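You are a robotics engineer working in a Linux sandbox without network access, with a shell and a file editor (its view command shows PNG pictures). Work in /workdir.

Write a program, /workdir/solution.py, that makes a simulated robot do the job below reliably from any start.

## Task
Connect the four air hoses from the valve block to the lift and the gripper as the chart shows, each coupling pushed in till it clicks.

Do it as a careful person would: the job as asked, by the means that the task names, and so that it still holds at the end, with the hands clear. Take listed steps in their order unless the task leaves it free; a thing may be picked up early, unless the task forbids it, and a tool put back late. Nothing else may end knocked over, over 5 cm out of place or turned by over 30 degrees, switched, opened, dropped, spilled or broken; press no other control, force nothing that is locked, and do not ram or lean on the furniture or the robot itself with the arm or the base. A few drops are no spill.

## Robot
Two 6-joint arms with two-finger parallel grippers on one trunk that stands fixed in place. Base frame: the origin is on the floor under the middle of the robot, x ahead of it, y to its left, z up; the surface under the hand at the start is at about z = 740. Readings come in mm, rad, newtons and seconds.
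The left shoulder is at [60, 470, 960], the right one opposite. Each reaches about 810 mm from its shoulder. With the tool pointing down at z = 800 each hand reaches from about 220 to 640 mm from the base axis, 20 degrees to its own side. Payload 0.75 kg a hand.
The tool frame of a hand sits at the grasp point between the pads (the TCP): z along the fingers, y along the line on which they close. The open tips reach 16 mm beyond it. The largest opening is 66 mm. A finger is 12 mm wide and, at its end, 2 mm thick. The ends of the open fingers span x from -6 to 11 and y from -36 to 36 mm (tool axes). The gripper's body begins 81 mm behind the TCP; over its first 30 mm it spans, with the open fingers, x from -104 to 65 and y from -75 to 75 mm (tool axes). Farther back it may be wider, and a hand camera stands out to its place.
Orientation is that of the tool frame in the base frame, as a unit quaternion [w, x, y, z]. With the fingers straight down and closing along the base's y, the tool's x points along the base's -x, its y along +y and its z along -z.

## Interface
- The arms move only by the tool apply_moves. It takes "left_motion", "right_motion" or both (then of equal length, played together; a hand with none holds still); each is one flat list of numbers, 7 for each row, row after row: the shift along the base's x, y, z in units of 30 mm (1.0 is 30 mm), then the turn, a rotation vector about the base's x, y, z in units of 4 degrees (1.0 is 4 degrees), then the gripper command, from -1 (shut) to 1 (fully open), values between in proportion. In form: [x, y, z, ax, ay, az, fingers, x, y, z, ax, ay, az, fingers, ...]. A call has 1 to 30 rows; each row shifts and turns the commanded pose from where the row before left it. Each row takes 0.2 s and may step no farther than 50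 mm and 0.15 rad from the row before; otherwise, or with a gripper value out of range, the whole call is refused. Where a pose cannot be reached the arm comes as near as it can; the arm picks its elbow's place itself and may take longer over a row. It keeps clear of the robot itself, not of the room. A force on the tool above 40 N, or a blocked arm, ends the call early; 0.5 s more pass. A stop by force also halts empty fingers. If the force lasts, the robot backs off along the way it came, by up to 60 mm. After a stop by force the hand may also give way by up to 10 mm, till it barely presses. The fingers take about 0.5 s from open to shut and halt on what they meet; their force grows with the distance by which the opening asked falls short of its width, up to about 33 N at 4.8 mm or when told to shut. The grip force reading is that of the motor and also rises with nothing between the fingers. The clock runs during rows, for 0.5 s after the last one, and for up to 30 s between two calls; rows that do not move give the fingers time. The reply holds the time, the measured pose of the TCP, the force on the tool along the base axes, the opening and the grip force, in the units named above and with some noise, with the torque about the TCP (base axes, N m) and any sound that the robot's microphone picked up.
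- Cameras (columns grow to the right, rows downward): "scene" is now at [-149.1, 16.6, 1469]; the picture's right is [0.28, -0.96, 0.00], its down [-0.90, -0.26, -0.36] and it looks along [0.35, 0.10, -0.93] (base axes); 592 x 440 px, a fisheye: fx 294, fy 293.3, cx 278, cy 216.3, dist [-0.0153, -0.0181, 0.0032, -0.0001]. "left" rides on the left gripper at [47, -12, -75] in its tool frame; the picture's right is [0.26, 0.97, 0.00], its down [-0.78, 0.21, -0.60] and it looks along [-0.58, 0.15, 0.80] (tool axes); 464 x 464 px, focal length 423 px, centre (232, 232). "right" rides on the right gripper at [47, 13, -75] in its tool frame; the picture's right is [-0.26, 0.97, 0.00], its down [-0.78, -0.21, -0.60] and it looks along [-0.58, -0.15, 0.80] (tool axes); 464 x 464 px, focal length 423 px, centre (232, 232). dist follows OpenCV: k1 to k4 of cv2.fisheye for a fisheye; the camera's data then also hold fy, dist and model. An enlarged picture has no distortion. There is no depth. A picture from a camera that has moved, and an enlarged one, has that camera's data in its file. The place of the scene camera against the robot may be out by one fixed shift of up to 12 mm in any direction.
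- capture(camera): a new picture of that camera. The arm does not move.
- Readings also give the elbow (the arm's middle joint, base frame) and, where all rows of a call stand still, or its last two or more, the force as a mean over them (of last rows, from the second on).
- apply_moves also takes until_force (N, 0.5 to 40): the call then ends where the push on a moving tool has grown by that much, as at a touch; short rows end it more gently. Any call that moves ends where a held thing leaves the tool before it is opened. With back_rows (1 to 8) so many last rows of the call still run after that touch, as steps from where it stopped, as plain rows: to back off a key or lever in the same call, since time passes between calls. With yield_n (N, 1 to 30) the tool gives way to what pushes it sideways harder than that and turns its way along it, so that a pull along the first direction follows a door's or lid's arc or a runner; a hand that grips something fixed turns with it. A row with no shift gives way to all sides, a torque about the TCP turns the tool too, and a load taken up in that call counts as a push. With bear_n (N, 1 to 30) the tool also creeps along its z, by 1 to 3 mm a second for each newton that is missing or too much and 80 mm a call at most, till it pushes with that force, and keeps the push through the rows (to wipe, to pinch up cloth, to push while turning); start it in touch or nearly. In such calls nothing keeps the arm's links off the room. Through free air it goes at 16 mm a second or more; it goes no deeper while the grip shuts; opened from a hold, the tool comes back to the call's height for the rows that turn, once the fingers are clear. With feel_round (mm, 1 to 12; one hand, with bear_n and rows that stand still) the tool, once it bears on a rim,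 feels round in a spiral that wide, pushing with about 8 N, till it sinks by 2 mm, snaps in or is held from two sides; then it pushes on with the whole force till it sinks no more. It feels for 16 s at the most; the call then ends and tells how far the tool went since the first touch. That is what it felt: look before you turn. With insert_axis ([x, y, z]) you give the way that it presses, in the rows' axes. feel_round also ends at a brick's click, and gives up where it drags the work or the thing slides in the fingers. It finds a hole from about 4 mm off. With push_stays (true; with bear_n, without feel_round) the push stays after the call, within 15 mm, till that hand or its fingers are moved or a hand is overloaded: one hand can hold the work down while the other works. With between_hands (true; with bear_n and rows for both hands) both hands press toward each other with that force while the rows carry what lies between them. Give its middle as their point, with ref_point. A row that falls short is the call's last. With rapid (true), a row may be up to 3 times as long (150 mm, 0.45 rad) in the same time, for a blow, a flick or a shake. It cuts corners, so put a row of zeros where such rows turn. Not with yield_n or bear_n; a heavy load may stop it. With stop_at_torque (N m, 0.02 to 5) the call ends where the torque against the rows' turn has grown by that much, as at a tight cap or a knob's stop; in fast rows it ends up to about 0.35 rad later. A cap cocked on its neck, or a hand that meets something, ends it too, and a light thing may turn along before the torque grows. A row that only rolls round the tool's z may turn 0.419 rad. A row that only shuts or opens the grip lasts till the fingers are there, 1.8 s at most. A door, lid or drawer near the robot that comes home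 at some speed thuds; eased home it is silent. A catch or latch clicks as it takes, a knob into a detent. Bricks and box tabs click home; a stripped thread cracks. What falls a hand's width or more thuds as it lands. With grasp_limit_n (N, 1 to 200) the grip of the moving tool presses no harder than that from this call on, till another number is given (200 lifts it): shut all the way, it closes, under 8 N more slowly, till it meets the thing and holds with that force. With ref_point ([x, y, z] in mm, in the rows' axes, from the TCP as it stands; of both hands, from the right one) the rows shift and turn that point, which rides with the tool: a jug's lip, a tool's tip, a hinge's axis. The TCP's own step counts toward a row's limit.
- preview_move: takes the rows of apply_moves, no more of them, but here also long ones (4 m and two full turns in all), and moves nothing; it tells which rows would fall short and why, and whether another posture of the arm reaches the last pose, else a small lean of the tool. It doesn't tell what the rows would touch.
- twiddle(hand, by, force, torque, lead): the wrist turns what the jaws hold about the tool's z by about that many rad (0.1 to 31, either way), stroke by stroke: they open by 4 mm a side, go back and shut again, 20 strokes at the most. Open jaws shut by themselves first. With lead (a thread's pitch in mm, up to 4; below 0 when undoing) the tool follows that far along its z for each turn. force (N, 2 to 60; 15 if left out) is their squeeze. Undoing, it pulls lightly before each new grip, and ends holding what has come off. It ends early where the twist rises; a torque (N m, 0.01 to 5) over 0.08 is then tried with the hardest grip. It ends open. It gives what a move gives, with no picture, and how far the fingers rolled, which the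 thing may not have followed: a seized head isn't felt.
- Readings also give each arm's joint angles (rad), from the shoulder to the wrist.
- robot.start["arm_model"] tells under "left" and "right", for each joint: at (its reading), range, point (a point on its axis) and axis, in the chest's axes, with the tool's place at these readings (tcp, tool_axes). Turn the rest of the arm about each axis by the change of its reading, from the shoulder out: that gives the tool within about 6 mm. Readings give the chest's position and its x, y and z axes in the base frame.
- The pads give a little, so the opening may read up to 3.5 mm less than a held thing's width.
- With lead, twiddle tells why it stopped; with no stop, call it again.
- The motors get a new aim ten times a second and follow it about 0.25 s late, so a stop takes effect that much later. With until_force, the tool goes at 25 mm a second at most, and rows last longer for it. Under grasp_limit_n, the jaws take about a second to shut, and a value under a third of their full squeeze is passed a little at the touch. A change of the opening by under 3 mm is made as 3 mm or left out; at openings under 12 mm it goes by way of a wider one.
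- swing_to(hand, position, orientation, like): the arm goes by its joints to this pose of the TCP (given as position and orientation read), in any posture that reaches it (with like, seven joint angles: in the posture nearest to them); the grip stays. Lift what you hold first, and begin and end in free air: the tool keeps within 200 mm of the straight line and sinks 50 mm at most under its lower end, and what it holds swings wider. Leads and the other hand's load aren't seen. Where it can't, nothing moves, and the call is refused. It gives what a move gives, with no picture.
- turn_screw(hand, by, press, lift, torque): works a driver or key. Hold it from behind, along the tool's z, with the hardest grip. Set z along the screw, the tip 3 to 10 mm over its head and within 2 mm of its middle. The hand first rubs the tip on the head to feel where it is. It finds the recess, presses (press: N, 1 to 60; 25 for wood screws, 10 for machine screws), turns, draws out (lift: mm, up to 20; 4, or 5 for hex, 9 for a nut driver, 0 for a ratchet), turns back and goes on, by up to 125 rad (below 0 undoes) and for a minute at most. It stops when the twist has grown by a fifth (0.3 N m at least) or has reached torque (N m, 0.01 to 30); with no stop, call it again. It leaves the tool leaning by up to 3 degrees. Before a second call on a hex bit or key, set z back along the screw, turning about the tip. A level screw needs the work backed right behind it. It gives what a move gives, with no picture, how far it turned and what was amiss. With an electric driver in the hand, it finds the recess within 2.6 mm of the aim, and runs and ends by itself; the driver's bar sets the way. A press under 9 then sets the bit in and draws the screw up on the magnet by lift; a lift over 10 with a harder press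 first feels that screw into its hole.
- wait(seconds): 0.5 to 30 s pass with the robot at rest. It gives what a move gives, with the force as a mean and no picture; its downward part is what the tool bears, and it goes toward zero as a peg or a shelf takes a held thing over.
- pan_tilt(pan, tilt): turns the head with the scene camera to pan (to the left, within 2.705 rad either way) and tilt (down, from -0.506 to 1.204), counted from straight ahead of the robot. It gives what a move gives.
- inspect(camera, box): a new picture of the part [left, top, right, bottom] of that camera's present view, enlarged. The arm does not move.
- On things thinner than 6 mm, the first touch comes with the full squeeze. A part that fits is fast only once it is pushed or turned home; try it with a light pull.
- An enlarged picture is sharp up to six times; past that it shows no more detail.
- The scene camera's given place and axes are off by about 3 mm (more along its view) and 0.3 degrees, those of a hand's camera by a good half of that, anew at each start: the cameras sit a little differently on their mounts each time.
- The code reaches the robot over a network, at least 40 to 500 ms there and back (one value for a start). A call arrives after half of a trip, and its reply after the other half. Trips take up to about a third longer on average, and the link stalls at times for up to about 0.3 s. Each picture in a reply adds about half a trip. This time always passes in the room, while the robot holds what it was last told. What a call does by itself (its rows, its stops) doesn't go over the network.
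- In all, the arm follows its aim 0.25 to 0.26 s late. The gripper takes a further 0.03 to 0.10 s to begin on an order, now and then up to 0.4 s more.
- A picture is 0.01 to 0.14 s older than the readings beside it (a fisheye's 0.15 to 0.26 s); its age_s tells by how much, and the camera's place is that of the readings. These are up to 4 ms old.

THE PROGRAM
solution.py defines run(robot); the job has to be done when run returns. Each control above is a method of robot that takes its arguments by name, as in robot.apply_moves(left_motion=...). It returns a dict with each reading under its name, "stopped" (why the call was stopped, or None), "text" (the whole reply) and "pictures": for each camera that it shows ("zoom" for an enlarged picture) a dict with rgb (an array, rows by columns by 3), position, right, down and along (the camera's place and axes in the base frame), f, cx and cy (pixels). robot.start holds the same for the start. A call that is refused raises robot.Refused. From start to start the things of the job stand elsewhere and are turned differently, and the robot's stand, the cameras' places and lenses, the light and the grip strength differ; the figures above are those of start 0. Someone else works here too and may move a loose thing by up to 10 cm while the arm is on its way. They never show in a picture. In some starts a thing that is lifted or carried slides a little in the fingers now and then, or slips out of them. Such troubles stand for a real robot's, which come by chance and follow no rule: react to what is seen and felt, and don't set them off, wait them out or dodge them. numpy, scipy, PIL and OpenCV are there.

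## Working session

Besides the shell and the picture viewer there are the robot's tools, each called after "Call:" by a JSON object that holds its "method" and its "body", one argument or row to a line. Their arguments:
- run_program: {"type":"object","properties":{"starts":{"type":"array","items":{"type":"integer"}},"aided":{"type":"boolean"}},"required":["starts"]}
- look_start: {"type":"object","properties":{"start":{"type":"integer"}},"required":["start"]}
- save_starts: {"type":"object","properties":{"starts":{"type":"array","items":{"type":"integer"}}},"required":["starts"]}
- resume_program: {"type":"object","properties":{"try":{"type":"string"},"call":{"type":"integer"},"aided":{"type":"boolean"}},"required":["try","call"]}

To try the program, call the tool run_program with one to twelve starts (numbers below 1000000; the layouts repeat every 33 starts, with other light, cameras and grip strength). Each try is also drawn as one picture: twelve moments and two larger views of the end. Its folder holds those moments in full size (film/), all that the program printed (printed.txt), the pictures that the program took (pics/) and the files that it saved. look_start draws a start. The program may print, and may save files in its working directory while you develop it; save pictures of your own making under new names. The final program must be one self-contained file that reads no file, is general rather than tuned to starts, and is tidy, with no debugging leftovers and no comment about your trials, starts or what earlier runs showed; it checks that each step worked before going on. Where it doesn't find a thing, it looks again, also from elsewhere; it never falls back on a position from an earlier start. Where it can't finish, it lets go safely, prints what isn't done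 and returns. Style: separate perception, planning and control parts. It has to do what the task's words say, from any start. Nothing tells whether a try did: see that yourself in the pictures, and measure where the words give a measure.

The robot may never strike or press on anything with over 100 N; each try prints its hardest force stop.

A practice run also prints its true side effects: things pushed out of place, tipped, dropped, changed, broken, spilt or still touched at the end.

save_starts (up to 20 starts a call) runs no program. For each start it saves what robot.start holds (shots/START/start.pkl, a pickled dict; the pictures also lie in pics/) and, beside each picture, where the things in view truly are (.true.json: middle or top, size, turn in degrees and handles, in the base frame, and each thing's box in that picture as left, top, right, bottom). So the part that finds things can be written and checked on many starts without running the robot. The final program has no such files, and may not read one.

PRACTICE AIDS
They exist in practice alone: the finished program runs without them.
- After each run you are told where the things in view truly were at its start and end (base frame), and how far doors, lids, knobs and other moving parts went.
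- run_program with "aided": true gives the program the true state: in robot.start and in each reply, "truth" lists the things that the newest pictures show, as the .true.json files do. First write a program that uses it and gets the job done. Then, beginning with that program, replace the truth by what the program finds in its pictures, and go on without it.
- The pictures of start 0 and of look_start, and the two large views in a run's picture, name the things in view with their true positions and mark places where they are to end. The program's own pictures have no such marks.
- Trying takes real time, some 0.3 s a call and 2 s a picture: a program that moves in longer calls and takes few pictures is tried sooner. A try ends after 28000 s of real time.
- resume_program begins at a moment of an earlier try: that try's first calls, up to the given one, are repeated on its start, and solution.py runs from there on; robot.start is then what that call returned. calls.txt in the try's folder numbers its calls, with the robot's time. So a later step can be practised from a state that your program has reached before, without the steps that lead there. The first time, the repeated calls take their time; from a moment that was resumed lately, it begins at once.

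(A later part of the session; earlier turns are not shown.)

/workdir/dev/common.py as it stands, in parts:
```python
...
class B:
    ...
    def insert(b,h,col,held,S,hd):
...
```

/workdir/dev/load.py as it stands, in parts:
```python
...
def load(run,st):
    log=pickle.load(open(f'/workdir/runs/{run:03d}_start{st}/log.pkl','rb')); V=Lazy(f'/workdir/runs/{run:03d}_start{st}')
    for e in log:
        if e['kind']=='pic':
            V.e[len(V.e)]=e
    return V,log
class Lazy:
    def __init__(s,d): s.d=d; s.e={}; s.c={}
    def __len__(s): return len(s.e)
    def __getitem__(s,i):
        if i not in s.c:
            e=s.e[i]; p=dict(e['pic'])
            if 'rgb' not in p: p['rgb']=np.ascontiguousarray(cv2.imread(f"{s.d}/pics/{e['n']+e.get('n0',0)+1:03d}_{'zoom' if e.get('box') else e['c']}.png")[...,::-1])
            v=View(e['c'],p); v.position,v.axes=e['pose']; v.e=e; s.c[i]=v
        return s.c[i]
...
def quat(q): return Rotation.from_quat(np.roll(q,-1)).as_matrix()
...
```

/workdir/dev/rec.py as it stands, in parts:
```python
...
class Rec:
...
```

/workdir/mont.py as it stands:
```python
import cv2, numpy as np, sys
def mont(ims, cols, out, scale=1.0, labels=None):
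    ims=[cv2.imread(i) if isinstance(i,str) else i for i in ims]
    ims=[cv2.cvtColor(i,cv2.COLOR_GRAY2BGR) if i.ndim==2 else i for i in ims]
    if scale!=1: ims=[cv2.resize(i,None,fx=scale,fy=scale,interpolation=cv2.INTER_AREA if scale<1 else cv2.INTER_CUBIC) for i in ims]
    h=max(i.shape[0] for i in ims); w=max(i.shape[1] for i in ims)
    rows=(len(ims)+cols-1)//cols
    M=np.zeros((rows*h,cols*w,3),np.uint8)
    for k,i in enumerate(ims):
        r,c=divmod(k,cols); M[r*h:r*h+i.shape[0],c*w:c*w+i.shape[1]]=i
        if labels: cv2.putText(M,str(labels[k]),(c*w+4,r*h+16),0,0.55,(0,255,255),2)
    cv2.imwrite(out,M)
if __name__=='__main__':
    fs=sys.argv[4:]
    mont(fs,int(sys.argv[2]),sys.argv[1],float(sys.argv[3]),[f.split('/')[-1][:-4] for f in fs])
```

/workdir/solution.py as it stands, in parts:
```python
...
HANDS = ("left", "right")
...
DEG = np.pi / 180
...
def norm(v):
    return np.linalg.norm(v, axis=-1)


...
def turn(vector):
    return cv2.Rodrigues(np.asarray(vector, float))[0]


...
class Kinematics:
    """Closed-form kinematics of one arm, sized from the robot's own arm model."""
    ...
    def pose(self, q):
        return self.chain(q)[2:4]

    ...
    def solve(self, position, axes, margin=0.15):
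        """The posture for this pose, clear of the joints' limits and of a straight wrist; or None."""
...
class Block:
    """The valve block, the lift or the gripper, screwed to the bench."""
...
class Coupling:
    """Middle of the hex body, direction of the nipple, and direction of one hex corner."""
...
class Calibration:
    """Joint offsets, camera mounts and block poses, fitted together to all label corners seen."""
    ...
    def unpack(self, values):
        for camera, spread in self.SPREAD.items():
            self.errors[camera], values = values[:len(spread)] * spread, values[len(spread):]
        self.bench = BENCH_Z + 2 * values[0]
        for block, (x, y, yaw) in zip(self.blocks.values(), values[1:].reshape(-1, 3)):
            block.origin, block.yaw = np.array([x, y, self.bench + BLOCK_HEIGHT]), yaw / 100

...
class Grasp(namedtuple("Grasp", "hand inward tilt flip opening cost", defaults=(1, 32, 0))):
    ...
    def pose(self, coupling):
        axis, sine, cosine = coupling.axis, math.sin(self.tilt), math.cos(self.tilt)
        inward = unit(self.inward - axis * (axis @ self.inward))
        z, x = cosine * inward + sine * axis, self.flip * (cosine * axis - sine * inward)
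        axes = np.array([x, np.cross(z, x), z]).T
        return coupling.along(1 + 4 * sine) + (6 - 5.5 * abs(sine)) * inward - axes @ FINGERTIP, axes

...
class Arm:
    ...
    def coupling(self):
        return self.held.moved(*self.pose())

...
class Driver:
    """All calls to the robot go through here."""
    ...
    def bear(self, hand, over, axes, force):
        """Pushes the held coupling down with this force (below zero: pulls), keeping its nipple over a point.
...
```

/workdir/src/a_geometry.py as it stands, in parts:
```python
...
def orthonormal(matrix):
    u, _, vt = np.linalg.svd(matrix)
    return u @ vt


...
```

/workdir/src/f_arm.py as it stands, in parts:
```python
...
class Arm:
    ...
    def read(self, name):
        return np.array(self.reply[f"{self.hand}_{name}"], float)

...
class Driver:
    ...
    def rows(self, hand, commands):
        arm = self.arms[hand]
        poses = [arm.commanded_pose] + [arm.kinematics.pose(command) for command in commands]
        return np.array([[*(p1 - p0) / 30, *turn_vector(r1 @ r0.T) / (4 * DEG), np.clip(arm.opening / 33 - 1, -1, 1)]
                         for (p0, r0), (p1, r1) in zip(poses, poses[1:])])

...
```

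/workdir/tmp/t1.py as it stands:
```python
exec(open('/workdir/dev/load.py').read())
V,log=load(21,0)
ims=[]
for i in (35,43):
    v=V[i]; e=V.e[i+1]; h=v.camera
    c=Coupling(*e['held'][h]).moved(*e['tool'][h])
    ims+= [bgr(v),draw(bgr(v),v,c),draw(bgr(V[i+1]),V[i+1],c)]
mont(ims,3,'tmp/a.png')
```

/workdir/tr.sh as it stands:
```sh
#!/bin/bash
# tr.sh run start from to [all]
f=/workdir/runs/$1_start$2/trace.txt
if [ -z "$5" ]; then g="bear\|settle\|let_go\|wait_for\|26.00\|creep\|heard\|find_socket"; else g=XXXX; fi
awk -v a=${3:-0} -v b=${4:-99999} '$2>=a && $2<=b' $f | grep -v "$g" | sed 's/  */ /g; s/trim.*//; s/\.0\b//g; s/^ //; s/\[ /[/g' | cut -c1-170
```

View /workdir/tmp/a.png

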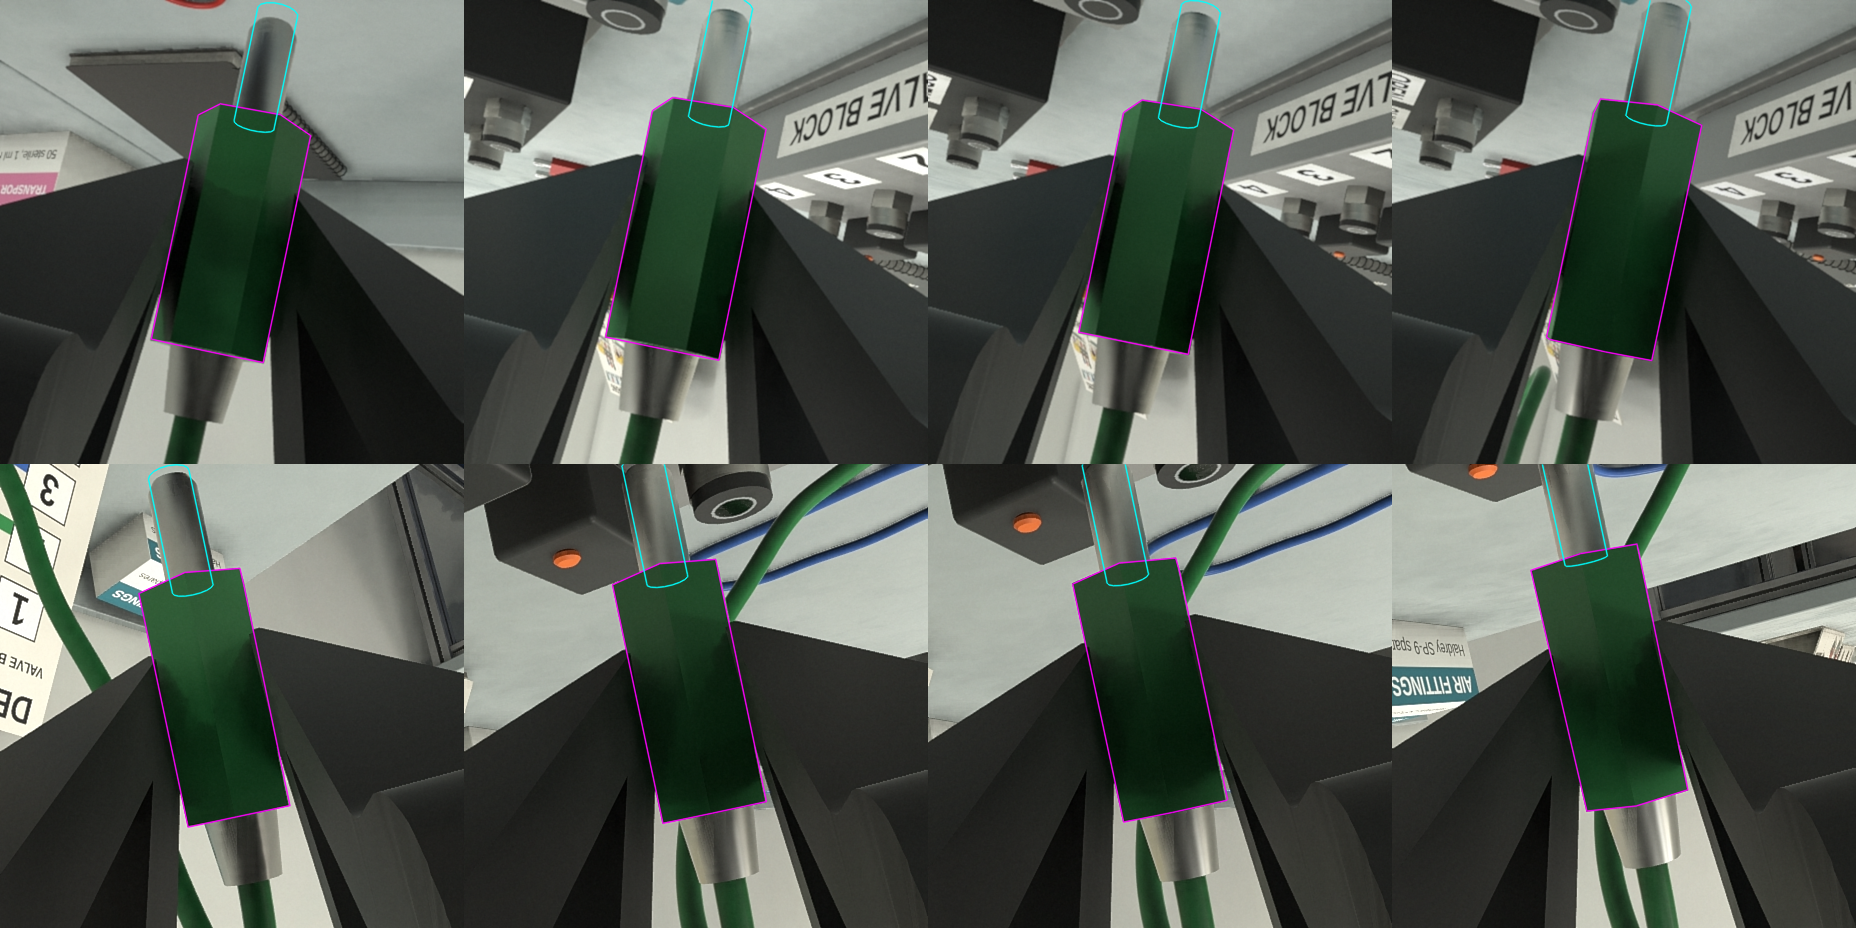

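```bash
cd /workdir; ls runs/021_start0/pics | grep png | tr '\n' ' '; python3 - <<'E'
import pickle
log=pickle.load(open('/workdir/runs/021_start0/log.pkl','rb'))
print([e['n'] for e in log if e['kind']=='pic'])
E
sed -n 1,12p runs/021_start0/calls.txt | cut -c1-150; grep -l "bear_n\|feel_round" runs/*/solution.py old/* 2>/dev/null
```

```text
000_left.png 000_right.png 000_scene.png 007_scene.png 008_zoom.png 009_zoom.png 010_zoom.png 011_zoom.png 012_zoom.png 015_left.png 017_left.png 020_left.png 022_left.png 025_left.png 029_right.png 031_right.png 034_right.png 036_right.png 039_right.png 041_zoom.png 042_zoom.png 043_zoom.png 045_zoom.png 048_right.png 050_right.png 054_zoom.png 069_zoom.png 070_zoom.png 071_zoom.png 074_left.png 076_left.png 080_zoom.png 086_zoom.png 087_zoom.png 093_zoom.png 094_zoom.png 118_zoom.png 123_zoom.png 124_zoom.png 136_zoom.png 137_zoom.png 151_zoom.png 152_zoom.png 182_zoom.png 183_zoom.png 198_zoom.png 199_zoom.png 220_zoom.png 221_zoom.png 222_zoom.png 223_zoom.png 225_left.png 227_left.png 231_zoom.png 241_zoom.png 242_zoom.png 243_zoom.png 245_right.png 248_right.png 251_zoom.png 258_zoom.png 259_zoom.png 264_zoom.png 265_zoom.png 287_zoom.png 292_zoom.png 293_zoom.png 316_zoom.png 317_zoom.png 318_zoom.png 319_zoom.png 322_left.png 324_left.png 327_zoom.png 336_zoom.png 337_zoom.png 338_zoom.png 340_right.png 342_right.png 345_zoom.png 351_zoom.png 352_zoom.png 356_zoom.png 357_zoom.png 374_zoom.png 378_zoom.png 379_zoom.png 401_zoom.png 402_zoom.png 403_zoom.png 404_zoom.png 407_right.png 409_right.png 412_zoom.png 422_zoom.png 423_zoom.png 424_zoom.png 426_left.png 428_left.png 431_zoom.png 437_zoom.png 438_zoom.png 442_zoom.png 443_zoom.png 454_zoom.png 455_zoom.png 465_zoom.png 466_zoom.png [6, 7, 8, 9, 10, 11, 13, 15, 17,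 19, 21, 24, 26, 28, 30, 32, 34, 35, 36, 37, 39, 41, 44, 54, 55, 56, 58, 60, 63, 68, 69, 74, 75, 95, 99, 100, 111, 112, 124, 125, 152, 153, 166, 167, 186, 187, 188, 189, 191, 193, 196, 205, 206, 207, 209, 211, 214, 221, 222, 226, 227, 248, 252, 253, 275, 276, 277, 278, 280, 282, 285, 293, 294, 295, 297, 299, 302, 307, 308, 312, 313, 329, 333, 334, 355, 356, 357, 358, 360, 362, 365, 374, 375, 376, 378, 380, 383, 389, 390, 394, 395, 405, 406, 416, 417]
1 0.8 s swing_to
2 1.8 s swing_to
3 6.7 s apply_moves
4 8.0 s pan_tilt
5 9.2 s wait
6 9.3 s capture
7 9.6 s inspect
8 9.9 s inspect
9 10.1 s inspect
10 10.4 s inspect
11 11.0 s inspect
12 16.5 s apply_moves
```

```bash
cd /workdir; grep -rl "feel_round" --include=*.py --include=*.txt . | head; python3 - <<'E'
s=open('dev/load.py').read()
s=s.replace("""cv2.imread(f"{s.d}/pics/{e['n']+e.get('n0',0)+1:03d}_{'zoom' if e.get('box') else e['c']}.png")""","""cv2.imread(s.files[i-len(s.e)])""")
s=s.replace("s.d=d; s.e={}; s.c={}","s.d=d; s.e={}; s.c={}; s.files=sorted(glob.glob(d+'/pics/*.png'),key=lambda f:int(f.split('/')[-1].split('_')[0]))")
open('dev/load.py','w').write(s)
E
python3 tmp/t1.py
```

```text
Traceback (most recent call last):
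  File "/workdir/tmp/t1.py", line 6, in <module>
    c=Coupling(*e['held'][h]).moved(*e['tool'][h])
                ~~~~~~~~~^^^
KeyError: 'left'
```

View /workdir/tmp/a.png

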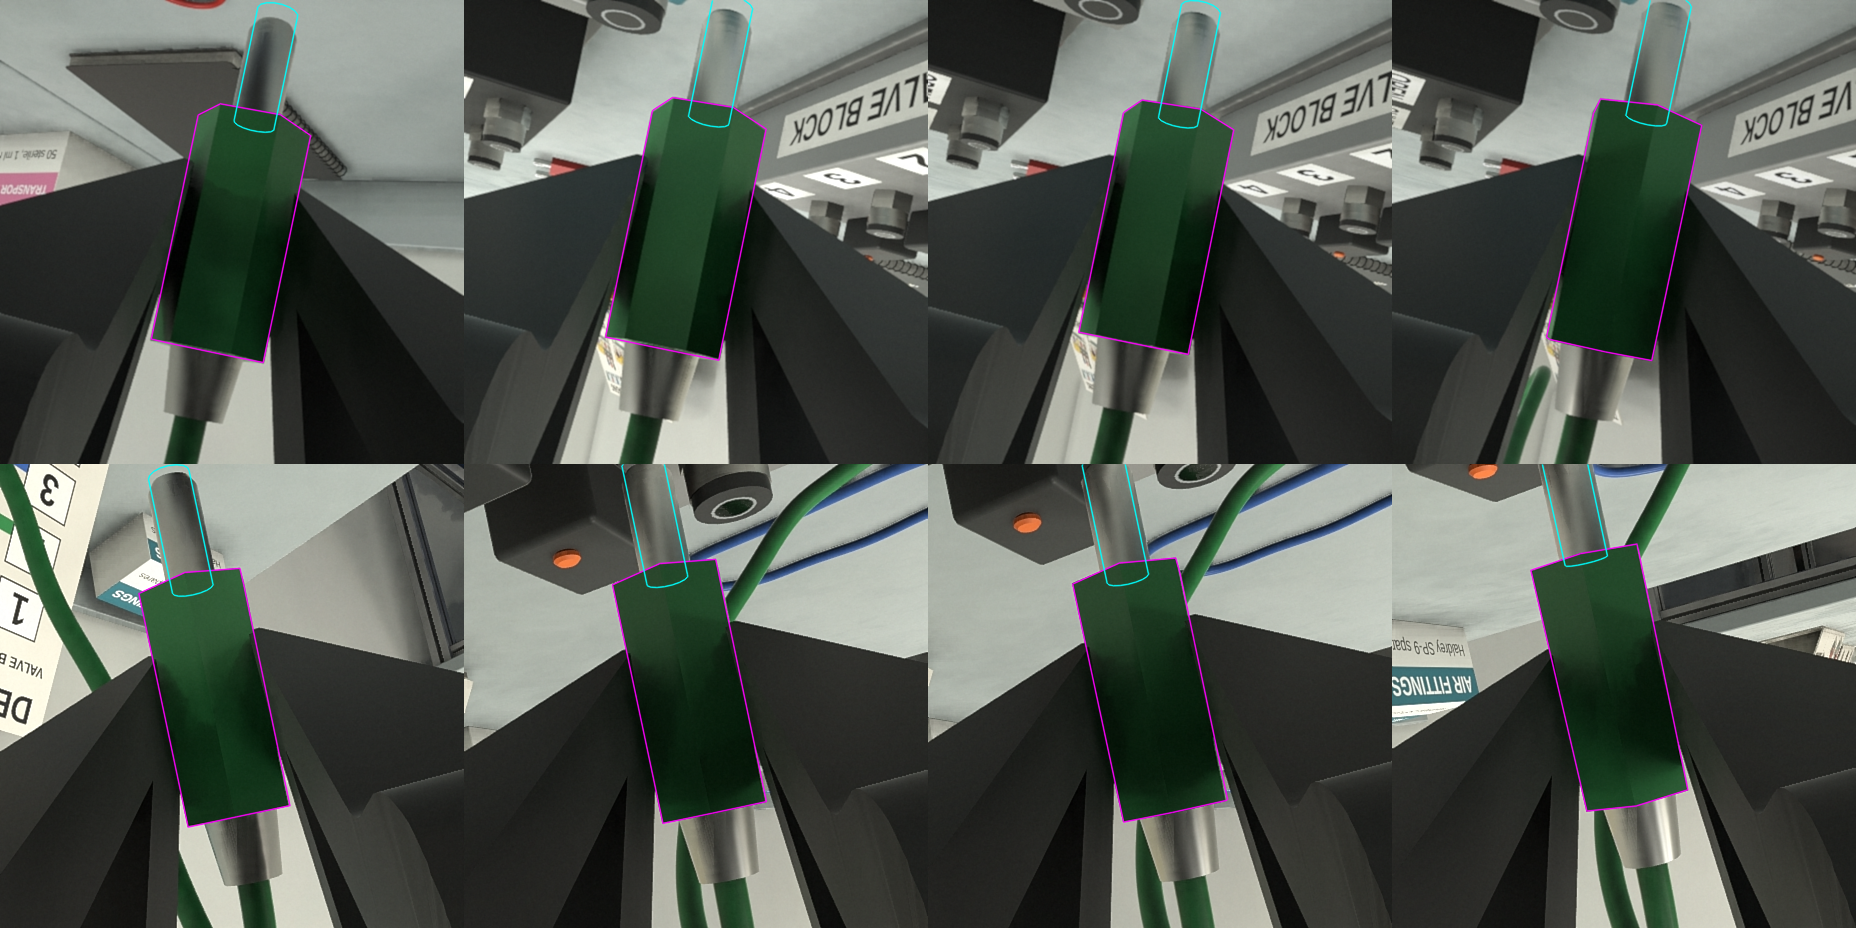

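```bash
cd /workdir; sed -i 's/(35,43)/(34,42)/' tmp/t1.py; python3 tmp/t1.py && echo ok
```

```text
ok
```

View /workdir/tmp/a.png

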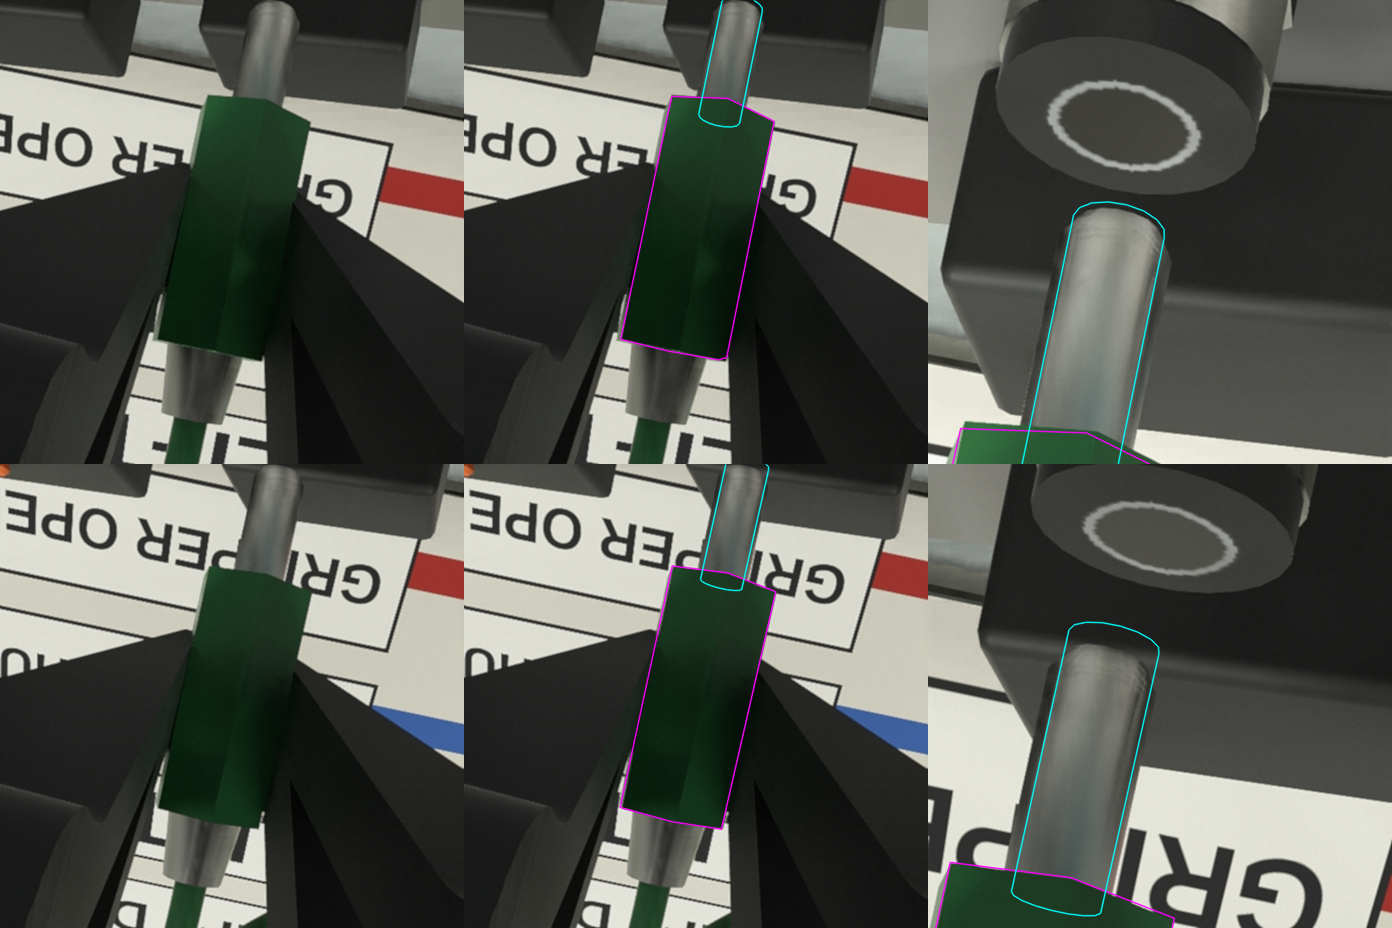

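```bash
cd /workdir; cat > dev/ins.py <<'E'
import re,sys,glob,numpy as np
np.set_printoptions(precision=1,suppress=True)
arr=lambda s:np.array(s.split(),float)
for f in sorted(sum((glob.glob(f'/workdir/runs/{a}*/trace.txt') for a in sys.argv[1:]),[])):
    print(f.split('/')[-2]); rows=[]
    for l in open(f):
        if m:=re.search(r' plug (\w+) \((\w+) (\d)\) (\S+)',l): hand,port,hd=m[1],m[2][0]+m[3],float(m[4]); k=0; R=np.array([[np.cos(hd),np.sin(hd),0],[-np.sin(hd),np.cos(hd),0],[0,0,1]])
        if m:=re.search(r'check_hold.*tilt(\S+)',l): tilt=m[1]
        if m:=re.search(r'settle (\d) miss\[(.*?)\]',l): sm=arr(m[2]); sn=m[1]
        if m:=re.search(r'creep.*miss\[(.*?)\]',l): cm=arr(m[1])
        if m:=re.search(r'bear (\S+) d\[(.*?)\].*clk\d+ ?(.*)',l): rows.append((float(m[1]),R@arr(m[2]),m[3]))
        if 'push_home' in l and rows:
            N=np.r_[[(0, 0), (0, 0), (2, 0), (-2, 0), (0, 2), (0, -2), (4, 0), (-4, 0)][k],0]; k+=1
            print(f" {hand[0]} {port} hd{hd*57.3:4.0f} t{tilt} s{sn}{(R@sm+N)} creep{R@cm+N-[0,0,5]} first{rows[0][1]+N} last{rows[-1][1]+N} Fmax{max(r[0] for r in rows):.0f} n{len(rows)} {rows[0][2]} {rows[-1][2]} {l.split()[-1]}"); rows=[]
E
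python3 dev/ins.py 021; cat > tmp/t1.py <<'E'
exec(open('/workdir/dev/load.py').read())
V,log=load(21,0)
for i in range(29,60):
    e=V.e[i]; h=e['c']
    if h=='scene': continue
    p=e['pic']; P=np.array(e['r'][h+'_position']); R=quat(e['r'][h+'_orientation'])
    A=orthonormal(np.array([p['right'],p['down'],p['along']]).T)
    print(i,h,e['tag'],R.T@(p['position']-P),R.T@A[:,2]*100,round(p['f']),round(p['cx']),round(p['cy']),p.get('age_s'))
E
python3 tmp/t1.py
```

```text
021_start0
29 left take [ 47.49 -12.42 -74.41] [-57.6   15.24  80.31] 804 239 357 0.037
30 right take [ 47.55  12.54 -76.36] [-57.75 -15.31  80.19] 807 212 371 0.019
31 right plug [ 47.12  12.77 -76.34] [-57.64 -15.34  80.27] 806 212 366 0.023
32 right plug [ 47.11  12.67 -76.33] [-57.64 -15.35  80.26] 1739 337 952 0.023
33 left let_go [ 47.06 -12.78 -74.63] [-57.62  15.23  80.3 ] 812 236 359 0.047
34 left plug [ 47.71 -13.05 -74.72] [-57.55  15.32  80.33] 825 238 359 0.03
35 left plug [ 47.89 -12.89 -74.77] [-57.51  15.34  80.36] 1860 105 1018 0.047
36 left plug [ 47.62 -12.85 -74.37] [-57.77  15.27  80.19] 816 238 363 0.044
37 left plug [ 47.56 -12.82 -74.3 ] [-57.78  15.27  80.17] 1842 118 1009 0.04
38 left plug [ 47.7 -13.2 -74.7] [-57.61  15.39  80.28] 814 238 360 0.027
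39 left plug [ 47.65 -13.17 -74.63] [-57.63  15.4   80.26] 1820 139 996 0.03
40 left plug [ 47.95 -13.   -74.68] [-57.68  15.26  80.25] 804 239 360 0.04
41 left plug [ 47.89 -12.97 -74.6 ] [-57.69  15.27  80.24] 1793 128 982 0.017
42 left plug [ 47.83 -12.95 -75.28] [-57.6   15.25  80.31] 802 239 357 0.023
43 left plug [ 47.77 -13.01 -75.17] [-57.62  15.24  80.3 ] 1736 87 951 0.02
48 left pick_up [ 46.55 -12.99 -74.48] [-57.65  15.3   80.27] 423 232 232 0.026
49 left pick_up [ 47.03 -12.79 -74.82] [-57.57  15.14  80.35] 423 232 232 0.04
50 left take [ 46.54 -12.98 -74.38] [-57.65  15.33  80.26] 821 249 388 0.023
54 right take_other_end [ 47.21  12.9  -76.4 ] [-57.64 -15.34  80.26] 423 232 232 0.042
55 right take_other_end [ 47.38  12.17 -76.3 ] [-57.74 -15.21  80.22] 423 232 232 0.018
56 right take [ 47.17  13.04 -76.65] [-57.69 -15.37  80.22] 818 193 406 0.045
57 left take [ 47.47 -12.81 -74.64] [-57.77  15.24  80.19] 825 226 369 0.016
58 right take [ 46.82  13.17 -76.48] [-57.63 -15.28  80.28] 796 205 369 0.042
59 right plug [ 46.92  12.6  -76.37] [-57.72 -15.3   80.22] 799 208 368 0.035Traceback (most recent call last):
  File "/workdir/dev/ins.py", line 11, in <module>
    if m:=re.search(r'bear (\S+) d\[(.*?)\].*clk\d+ ?(.*)',l): rows.append((float(m[1]),R@arr(m[2]),m[3]))
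                                                                                        ^
NameError: name 'R' is not defined
```

```bash
cd /workdir; sed -i 's/    for l in open(f):/    for l in open(f):\n        l=re.sub(" +"," ",l)/' dev/ins.py; python3 dev/ins.py 021
```

```text
021_start0
 r l0 hd  85 t30.1 s1[0.2 0.6 0.3] creep[ 0.1 -1.5 -2.9] first[ 0.7 -0.9 -3.8] last[  0.5  -0.7 -15. ] Fmax20 n13 T[339.0, 161.0, 819.0] 2 T[339.0, 161.0, 808.0] 3 True
 l v1 hd -21 t38.9 s4[-0.3  0.7 -0.5] creep[ 0.3  0.9 -2.4] first[ 0.8  0.9 -2.4] last[ 1.2  0.3 -2.9] Fmax8 n3 T[483.0, 36.0, 820.0] 2 T[483.0, 35.0, 820.0] 2 False
 l v1 hd -21 t37.5 s5[-0.1  1.2 -1.7] creep[ 1.3  0.4 -1.9] first[ 1.7  0.5 -2. ] last[ 1.9  0.4 -2. ] Fmax8 n3 T[484.0, 35.0, 820.0] 5 T[484.0, 35.0, 820.0] 5 False
 l v1 hd -21 t36.5 s5[ 3.3 -0.1  0.1] creep[ 3.6 -0.6 -2.4] first[ 4.3  0.4 -3.3] last[ 4.6  0.5 -8.7] Fmax23 n17 T[487.0, 34.0, 819.0] 8 T[487.0, 34.0, 814.0] 8 False
 l v1 hd -21 t31.3 s5[-2.2  0.8  0.3] creep[-0.8 -0.9 -1.8] first[-0.3 -1.1 -1.6] last[-0.7 -1.  -1.9] Fmax8 n3 T[482.0, 34.0, 820.0] 1 T[482.0, 34.0, 820.0] 1 False
 l v1 hd -21 t30.2 s4[-0.9  2.  -0.3] creep[ 0.  -0.1 -3.4] first[ 0.   0.3 -3.9] last[ -0.4   0.3 -14. ] Fmax18 n9 T[484.0, 35.0, 818.0] 0 T[484.0, 35.0, 808.0] 1 True
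 r v2 hd  72 t34.8 s4[-0.8  0.6  0.1] creep[-0.5  0.2 -3.1] first[ 0.   0.  -3.5] last[  0.8  -0.1 -15. ] Fmax20 n12 T[483.0, -17.0, 819.0] 3 T[484.0, -16.0, 808.0] 3 True
 l g1 hd -89 t36.9 s5[-0.7 -0.4 -1.6] creep[ 1.2 -0.1 -2.7] first[ 1.8 -0.7 -4.4] last[  0.1  -0.2 -15.5] Fmax20 n11 T[338.0, -115.0, 819.0] 3 T[339.0, -113.0, 808.0] 2 True
 r l1 hd  89 t36.7 s1[-0.5 -0.6  0.4] creep[ 0.3 -0.3 -3.1] first[ 0.4 -0.2 -4.4] last[  0.7   0.2 -14.7] Fmax18 n9 T[339.0, 106.0, 818.0] 1 T[339.0, 105.0, 808.0] 2 True
 l v0 hd -68 t32.2 s5[0.6 1.  0.6] creep[ 0.4  1.3 -3.2] first[ 0.6  1.6 -2.9] last[-0.   0.4 -8.8] Fmax20 n11 T[485.0, 86.0, 820.0] 3 T[484.0, 85.0, 814.0] 2 True
 l g0 hd -42 t38.2 s3[0.  0.1 0.4] creep[ 1.3 -1.7 -2.4] first[ 1.5 -1.9 -2.4] last[ 1.7 -1.3 -2.1] Fmax8 n3 T[337.0, -59.0, 821.0] 1 T[337.0, -59.0, 821.0] 1 False
 l g0 hd -42 t38.4 s1[-0.7 -0.2  0.1] creep[ 0.2 -1.3 -2.7] first[ 0.7 -1.4 -2.6] last[ 0.9 -1.6 -2.3] Fmax14 n5 T[336.0, -59.0, 821.0] 1 T[337.0, -59.0, 821.0] 1 False
021_start17
 l v2 hd -74 t34.1 s1[ 0.3 -0.5 -0.6] creep[ 0.4 -0.4 -2.7] first[ 0.6 -0.3 -3.5] last[  0.7   0.6 -15. ] Fmax20 n12 T[433.0, -164.0, 819.0] 1 T[434.0, -164.0, 808.0] 2 True
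 r g1 hd 101 t34.4 s4[-0.1  0.8 -0.1] creep[ 0.1  0.2 -2.7] first[-0.   0.4 -4.4] last[  0.    0.7 -11.9] Fmax14 n7 T[289.0, -265.0, 817.0] 2 T[289.0, -265.0, 810.0] 2 True
```

```bash
cd /workdir; ./tr.sh 021 0 329 356 all | grep -v settle; ./tr.sh 021 0 389 420 all | grep -v settle; ./tr.sh 021 17 0 140 all | grep "bear\|heard\|push_home\| plug"; tail -30 runs/021_start0/printed.txt | cut -c1-200
```

```text
166 331.2 p43 check_hold left -> C[3.5 -0.7 10.9][0.86 -0. 0.5 ] tilt30.2 along3.5 tip[27.7 -0.8 24.9]
167 331.2 p44 find_socket V43 [488.5 27.5 798.5] -> [488.3 27.6 798.7] [-0.2 0.1 0.1]
172 343.3 p44 creep left 5 -> None miss[-0.7 -2. 1.6]
173 344.8 p44 bear 4 d[-0.6 -1.6 -3.9] rot[-0.2 -0. 0.1] F[-0. 2. 4.] gap10.8 clk1 T[484, 35, 818] 0
174 346.3 p44 bear 8 d[-0.4 -1.6 -5.7] rot[-0.1 0.2 -0. ] F[-1. 3. 8.] gap10.8 clk1 T[484, 35, 816] 0
175 347.8 p44 bear 11 d[-0.3 -1.7 -8.8] rot[-0.1 0.5 0.2] F[0. 3. 10.] gap10.8 clk1 T[484, 35, 813] 0
176 349.2 p44 bear 14 d[-0.2 -1.5 -9.6] rot[-0.1 0.5 0.1] F[-1. 3. 14.] gap10.8 clk1 T[484, 35, 812] 0
177 350.7 p44 bear 16 d[-0.1 -1.8 -10.4] rot[-0.1 0.2 -0.2] F[-2. 3. 18.] gap10.8 clk1 T[484, 35, 811] 0
178 352.2 p44 ! heard: snap
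178 352.2 p44 bear 18 d[-0.4 -1.4 -14.5] rot[-0. 0.5 -0.2] F[1. 1. 16.] gap10.8 clk2 T[484, 35, 807] 0
179 353.6 p44 bear 0 d[-0.8 -1.7 -14.4] rot[-0.3 0.2 0. ] F[7. -8. -6.] gap11 clk2 T[484, 35, 808] 0
180 355.1 p44 bear -6 d[-1. -1.6 -14.2] rot[0.1 -0.1 -0.2] F[9. -11. -13.] gap11 clk2 T[484, 35, 808] 1
199 396.7 p51 creep left 7 -> None miss[1.6 -0.7 2.1]
200 398.1 p51 grip left 0 -> 12.40 miss[1.5 -0.8 2.1]
201 402.4 p51 take_other_end left
cut off by the development guard
```

```bash
cd /workdir; sed -i 's/\$2>=a \&\& \$2<=b/$1>=a \&\& $1<=b/' tr.sh; ./tr.sh 021 0 335 354 all | grep -v settle; ./tr.sh 021 17 0 160 all | grep "bear\|heard\|push_home\| plug" | tail -12
```

```text
340 710.7 p84 creep left 5 -> None miss[1.4 0.1 1.8]
341 712.2 p84 bear 4 d[1.7 0.1 -2.9] rot[-0.1 -0.3 -0.1] F[-2. 1. 5.] gap11.6 clk5 T[485, 86, 820] 3
342 713.7 p84 bear 8 d[1.6 0.1 -3.1] rot[-0. -0.3 -0.1] F[-2. 1. 10.] gap11.6 clk5 T[484, 86, 820] 3
343 715.1 p84 bear 11 d[0.2 0.4 -8.9] rot[0.8 -0. 0.1] F[1. -3. 7.] gap11 clk5 T[484, 85, 814] 1
344 716.6 p84 bear 14 d[0.1 0.3 -10.8] rot[0.6 -0.2 -0.2] F[-4. 2. 16.] gap11 clk5 T[484, 85, 812] 1
345 718.1 p84 bear 16 d[0.2 0.5 -11.4] rot[0.5 -0.4 0.1] F[-5. 3. 19.] gap11 clk5 T[484, 85, 811] 1
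346 719.5 p84 bear 18 d[0.4 0.4 -13. ] rot[0.7 -0.6 0. ] F[-2. 0. 18.] gap11 clk5 T[484, 85, 810] 1
347 721 p84 bear 20 d[0.5 0.3 -13.4] rot[0.6 -0.5 0. ] F[-6. 3. 23.] gap11 clk5 T[484, 85, 809] 1
348 722.6 p84 ! heard: snap
348 722.6 p84 bear 20 d[0.5 0.5 -13.5] rot[0.1 -0.4 0.4] F[-5. 2. 23.] gap11 clk6 T[484, 85, 810] 2
349 724 p84 bear 0 d[0.3 0.3 -12. ] rot[0.3 -0.6 0.2] F[4. -3. -3.] gap11 clk6 T[483, 85, 811] 1
350 725.5 p84 bear -6 d[0.4 0.1 -9.2] rot[-0.6 -0.3 0.1] F[1. 1. -5.] gap11 clk6 T[484, 85, 814] 2
351 727 p84 bear 0 d[0.4 0.2 -8.8] rot[-0.4 -0.2 0. ] F[1. -1. -2.] gap11 clk6 T[484, 85, 814] 2
351 727 p84 push_home ('valve', 0) True
351 727 p84 let_go left
352 728.5 p84 grip left 26.00 -> 26.00 miss[0.3 0.3 0.8]
354 737.2 p84 connect red
354 737.2 p84 pick_up 
94 209.3 p35 bear 0 d[0.8 -0.5 -15. ] rot[0.2 0. 0.1] F[-2. 5. 2.] gap10.9 clk1 T[434, -164, 808] 2
94 209.3 p35 push_home ('valve', 2) True
99 224.3 p36 plug right (gripper 1) 1.77
110 252 p38 bear 4 d[-0.4 -0.1 -4.4] rot[-0.2 -0.2 0.5] F[-4. -1. 5.] gap12.5 clk1 T[289, -265, 817] 2
111 253.6 p38 bear 8 d[-0.3 -0.4 -7.6] rot[-0.6 0. 0.3] F[-1. 1. 6.] gap12.5 clk1 T[289, -265, 814] 1
112 255.2 p38 bear 11 d[-0.2 -0.1 -9.2] rot[-0.6 -0.4 0.6] F[-4. -1. 13.] gap12.5 clk1 T[289, -264, 813] 1
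113 256.8 p38 ! heard: snap
113 256.8 p38 bear 14 d[-0.2 -0.3 -13.3] rot[-1.1 -0.3 0.5] F[-2. 2. 11.] gap12.5 clk2 T[289, -264, 809] 1
114 258.4 p38 bear 0 d[-0.3 -0.2 -13.3] rot[-0.5 -0.6 0.4] F[1. 1. -3.] gap12.5 clk2 T[289, -264, 809] 1
115 260.1 p38 bear -6 d[-0.7 -0.1 -11.9] rot[0.1 -0.1 -0.3] F[3. 3. -9.] gap12.5 clk2 T[289, -265, 810] 2
116 261.7 p38 bear 0 d[-0.7 -0.1 -11.9] rot[0.2 -0. -0.3] F[2. 0. -2.] gap12.5 clk2 T[289, -265, 810] 2
116 261.7 p38 push_home ('gripper', 1) True
```

```bash
cd /workdir; grep -h heard runs/*/trace.txt runs/*/printed.txt | sed 's/.*heard/heard/' | sort | uniq -c; cat > tmp/t1.py <<'E'
exec(open('/workdir/dev/load.py').read())
for st,a,b,col in ((0,338,362,'yellow'),(17,108,125,'blue')):
    V,log=load(21,st)
    for e in log:
        if a<=e['n']<=b:
            T=e.get('truth') or e['r'].get('truth') or []
            print(e['n'],e['kind'],[(t['centre'],t['tilt']) for t in T if t['name']==col+' coupling'])
    T=[e for e in log if e['kind']=='pic' and e['c']=='scene'][-1]['truth']
    for t in T:
        if 'coupling' in t['name']: print({k:v for k,v in t.items() if k not in('box',)})
E
python3 tmp/t1.py
```

```text
     15 heard: snap
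      1 heard: snap stops so far: 1, the hardest at 40 N stopped in row 4 (left hand): the force on the tool passed its limit at 40 N (the readings are from after the stop); the commanded pose is now the measured one
      1 heard: snap stops so far: 1, the hardest at 43 N stopped in row 3 (left hand): the force on the tool passed its limit at 43 N (the readings are from after the stop); the commanded pose is now the measured one
338 apply_moves [([339.0, 106.0, 808.0], 1), ([483.0, 86.0, 827.0], 2)]
339 apply_moves [([339.0, 106.0, 808.0], 1), ([484.0, 86.0, 826.0], 2)]
340 apply_moves [([339.0, 106.0, 808.0], 1), ([484.0, 86.0, 820.0], 2)]
341 apply_moves [([339.0, 106.0, 808.0], 1), ([485.0, 86.0, 820.0], 3)]
342 apply_moves [([339.0, 106.0, 808.0], 1), ([484.0, 86.0, 820.0], 3)]
343 apply_moves [([339.0, 106.0, 808.0], 1), ([484.0, 85.0, 814.0], 1)]
344 apply_moves [([339.0, 106.0, 808.0], 1), ([484.0, 85.0, 812.0], 1)]
345 apply_moves [([339.0, 106.0, 808.0], 1), ([484.0, 85.0, 811.0], 1)]
346 apply_moves [([339.0, 106.0, 808.0], 1), ([484.0, 85.0, 810.0], 1)]
347 apply_moves [([339.0, 106.0, 808.0], 1), ([484.0, 85.0, 809.0], 1)]
348 apply_moves [([339.0, 106.0, 808.0], 1), ([484.0, 85.0, 810.0], 2)]
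349 apply_moves [([339.0, 106.0, 808.0], 1), ([483.0, 85.0, 811.0], 1)]
350 apply_moves [([339.0, 106.0, 808.0], 1), ([484.0, 85.0, 814.0], 2)]
351 apply_moves [([339.0, 106.0, 808.0], 1), ([484.0, 85.0, 814.0], 2)]
352 apply_moves [([339.0, 106.0, 808.0], 1), ([484.0, 85.0, 814.0], 2)]
353 apply_moves [([339.0, 106.0, 808.0], 1), ([484.0, 85.0, 814.0], 2)]
354 apply_moves [([339.0, 106.0, 808.0], 1), ([484.0, 85.0, 814.0], 2)]
355 pic [([339.0, 106.0, 808.0], 1), ([484.0, 85.0, 814.0], 2)]
356 pic [([339.0, 106.0, 808.0], 1), ([484.0, 85.0, 814.0], 2)]
357 pic [([339.0, 106.0, 808.0], 1), ([484.0, 85.0, 814.0], 2)]
358 pic [([339.0, 106.0, 808.0], 1), ([484.0, 85.0, 814.0], 2)]
359 apply_moves [([339.0, 106.0, 808.0], 1), ([484.0, 85.0, 814.0], 2)]
360 pic [([339.0, 106.0, 808.0], 1), ([484.0, 85.0, 814.0], 2)]
361 apply_moves [([339.0, 106.0, 808.0], 1), ([484.0, 85.0, 814.0], 2)]
362 pic [([339.0, 106.0, 808.0], 1), ([484.0, 85.0, 814.0], 2)]
{'name': 'yellow coupling', 'centre': [339.0, 106.0, 808.0], 'size': [14.0, 12.0, 49.0], 'yaw': 47.0, 'tilt': 1, 'foot_top_z': [783.0, 832.0]}
{'name': 'yellow coupling', 'centre': [484.0, 85.0, 814.0], 'size': [14.0, 12.0, 49.0], 'yaw': 173.0, 'tilt': 2, 'foot_top_z': [790.0, 839.0]}
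{'name': 'green coupling', 'centre': [484.0, 35.0, 808.0], 'size': [14.0, 12.0, 49.0], 'yaw': -141.0, 'tilt': 1, 'foot_top_z': [784.0, 833.0]}
{'name': 'green coupling', 'centre': [339.0, 162.0, 808.0], 'size': [14.0, 12.0, 49.0], 'yaw': -34.0, 'tilt': 1, 'foot_top_z': [783.0, 833.0]}
{'name': 'blue coupling', 'centre': [484.0, -16.0, 808.0], 'size': [14.0, 12.0, 49.0], 'yaw': 45.0, 'tilt': 2, 'foot_top_z': [783.0, 833.0]}
{'name': 'blue coupling', 'centre': [339.0, -114.0, 808.0], 'size': [14.0, 12.0, 49.0], 'yaw': 152.0, 'tilt': 1, 'foot_top_z': [783.0, 832.0]}
{'name': 'red coupling', 'centre': [323.0, -62.0, 965.0], 'size': [14.0, 12.0, 49.0], 'yaw': 162.0, 'tilt': 2, 'foot_top_z': [940.0, 990.0]}
{'name': 'red coupling', 'centre': [305.0, -101.0, 1266.0], 'size': [14.0, 12.0, 49.0], 'yaw': -34.0, 'tilt': 13, 'foot_top_z': [1241.0, 1291.0]}
108 apply_moves [([289.0, -265.0, 825.0], 3), ([434.0, -165.0, 808.0], 2)]
109 apply_moves [([289.0, -264.0, 819.0], 2), ([434.0, -165.0, 808.0], 1)]
110 apply_moves [([289.0, -265.0, 817.0], 2), ([434.0, -165.0, 808.0], 1)]
111 apply_moves [([289.0, -265.0, 814.0], 1), ([434.0, -165.0, 808.0], 1)]
112 apply_moves [([289.0, -264.0, 813.0], 1), ([434.0, -165.0, 808.0], 1)]
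113 apply_moves [([289.0, -264.0, 809.0], 1), ([434.0, -165.0, 808.0], 1)]
114 apply_moves [([289.0, -264.0, 809.0], 1), ([434.0, -165.0, 808.0], 1)]
115 apply_moves [([289.0, -265.0, 810.0], 2), ([434.0, -165.0, 808.0], 1)]
116 apply_moves [([289.0, -265.0, 810.0], 2), ([434.0, -165.0, 808.0], 1)]
117 apply_moves [([289.0, -265.0, 810.0], 2), ([434.0, -165.0, 808.0], 1)]
118 apply_moves [([289.0, -265.0, 810.0], 2), ([434.0, -165.0, 808.0], 1)]
119 apply_moves [([289.0, -265.0, 810.0], 2), ([434.0, -165.0, 808.0], 1)]
120 pic [([289.0, -265.0, 810.0], 2), ([434.0, -165.0, 808.0], 1)]
121 pic [([289.0, -265.0, 810.0], 2), ([434.0, -165.0, 808.0], 1)]
122 pic [([289.0, -265.0, 810.0], 2), ([434.0, -165.0, 808.0], 1)]
123 pic [([289.0, -265.0, 810.0], 2), ([434.0, -165.0, 808.0], 1)]
124 apply_moves [([289.0, -265.0, 810.0], 2), ([434.0, -165.0, 808.0], 1)]
125 pic [([289.0, -265.0, 810.0], 2), ([434.0, -165.0, 808.0], 1)]
{'name': 'yellow coupling', 'centre': [365.0, 288.0, 746.0], 'size': [14.0, 12.0, 49.0], 'yaw': -79.0, 'tilt': 90, 'foot_top_z': [740.0, 752.0]}
{'name': 'yellow coupling', 'centre': [380.0, 236.0, 746.0], 'size': [14.0, 12.0, 49.0], 'yaw': -81.0, 'tilt': 90, 'foot_top_z': [740.0, 752.0]}
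{'name': 'green coupling', 'centre': [340.0, 216.0, 746.0], 'size': [14.0, 12.0, 49.0], 'yaw': -137.0, 'tilt': 90, 'foot_top_z': [737.0, 755.0]}
{'name': 'green coupling', 'centre': [359.0, 119.0, 746.0], 'size': [14.0, 12.0, 49.0], 'yaw': 36.0, 'tilt': 90, 'foot_top_z': [740.0, 752.0]}
{'name': 'blue coupling', 'centre': [290.0, -264.0, 810.0], 'size': [14.0, 12.0, 49.0], 'yaw': 130.0, 'tilt': 2, 'foot_top_z': [785.0, 835.0]}
{'name': 'blue coupling', 'centre': [434.0, -166.0, 809.0], 'size': [14.0, 12.0, 49.0], 'yaw': -140.0, 'tilt': 2, 'foot_top_z': [784.0, 834.0]}
{'name': 'red coupling', 'centre': [325.0, -500.0, 746.0], 'size': [14.0, 12.0, 49.0], 'yaw': -56.0, 'tilt': 90, 'foot_top_z': [740.0, 752.0]}
{'name': 'red coupling', 'centre': [354.0, -543.0, 746.0], 'size': [14.0, 12.0, 49.0], 'yaw': -56.0, 'tilt': 90, 'foot_top_z': [740.0, 752.0]}
```

```bash
cd /workdir; cat > tmp/exp1.py <<'E'

import sys,pickle; sys.path.insert(0,'/workdir/dev')
from rec import Rec, Enough
def run(robot):
    robot=Rec(robot,limit=400,wall=1200); robot.say=print
    D='/workdir/runs/021_start17/'; N=116; h='right'
    log=[e for e in pickle.load(open(D+'log.pkl','rb')) if e['n']<=N]
    S0=pickle.load(open('/workdir/shots/0/start.pkl','rb'))
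    kin={k:Kinematics(S0['arm_model'][k],np.array([0,0,960.])) for k in HANDS}
    cal=Calibration(kin); kinds,vals=pickle.load(open(D+'cal.pkl','rb')); cal.blocks={k:Block(k,[0,0,0],0) for k in kinds}; cal.unpack(vals)
    d=Driver(robot,cal); a=d.arms[h]; a.opening=0
    e=[e for e in log if e['kind']=='pic'][-1]; a.held=Coupling(*e['held'][h])
    for e in log:
        if e['kind']=='swing_to' and e['kw']['hand']==h: c=(np.array(e['kw']['position']),Rotation.from_quat(np.roll(e['kw']['orientation'],-1)).as_matrix())
        if e['kind']=='apply_moves' and h+'_motion' in e['kw']:
            for r in np.reshape(e['kw'][h+'_motion'],(-1,7)): c=(c[0]+30*r[:3],turn(r[3:6]*4*DEG)@c[1])
    a.commanded_pose=c; a.command=kin[h].solve(*c,-9)
    over=a.coupling().tip; axes=a.pose()[1]; z0=over[2]
    def b(f,off=(0,0,0),rot=(0,0,0)):
        t=d.bear(h,over+off,turn(np.array(rot)*DEG)@axes,f)
        T=[x for x in robot.last['truth'] if x['name']=='blue coupling' and norm(np.array(x['centre'])-t)<60][0]
        print(f"{robot.n} f{f} d{(t-over).round(1)} F{a.read('mean force' if h+'_mean force' in a.reply else 'contact_force').round(0)} T{T['centre']} {T['foot_top_z']} {T['tilt']}"); return t[2]-z0
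    try:
        for f in (4,6,8,10,12,14,16,18,0): b(f)
        for cyc in range(2):
            for f in range(-4,-27,-2):
                if b(f)>3: break
            b(0); n=d.clicks
            for f in range(6,25,1):
                b(f)
                if d.clicks>n: break
            if cyc==0: b(0); b(0)
        for f in (14,18,22,0,-8,0): b(f)
    except Setback as s: print(s)
E
cat src/*.py tmp/exp1.py > solution.py; sed -n 114,118p runs/021_start17/calls.txt
```

```text
114 258.4 s apply_moves
115 260.1 s apply_moves
116 261.7 s apply_moves
117 263.3 s apply_moves
118 267.1 s apply_moves
```

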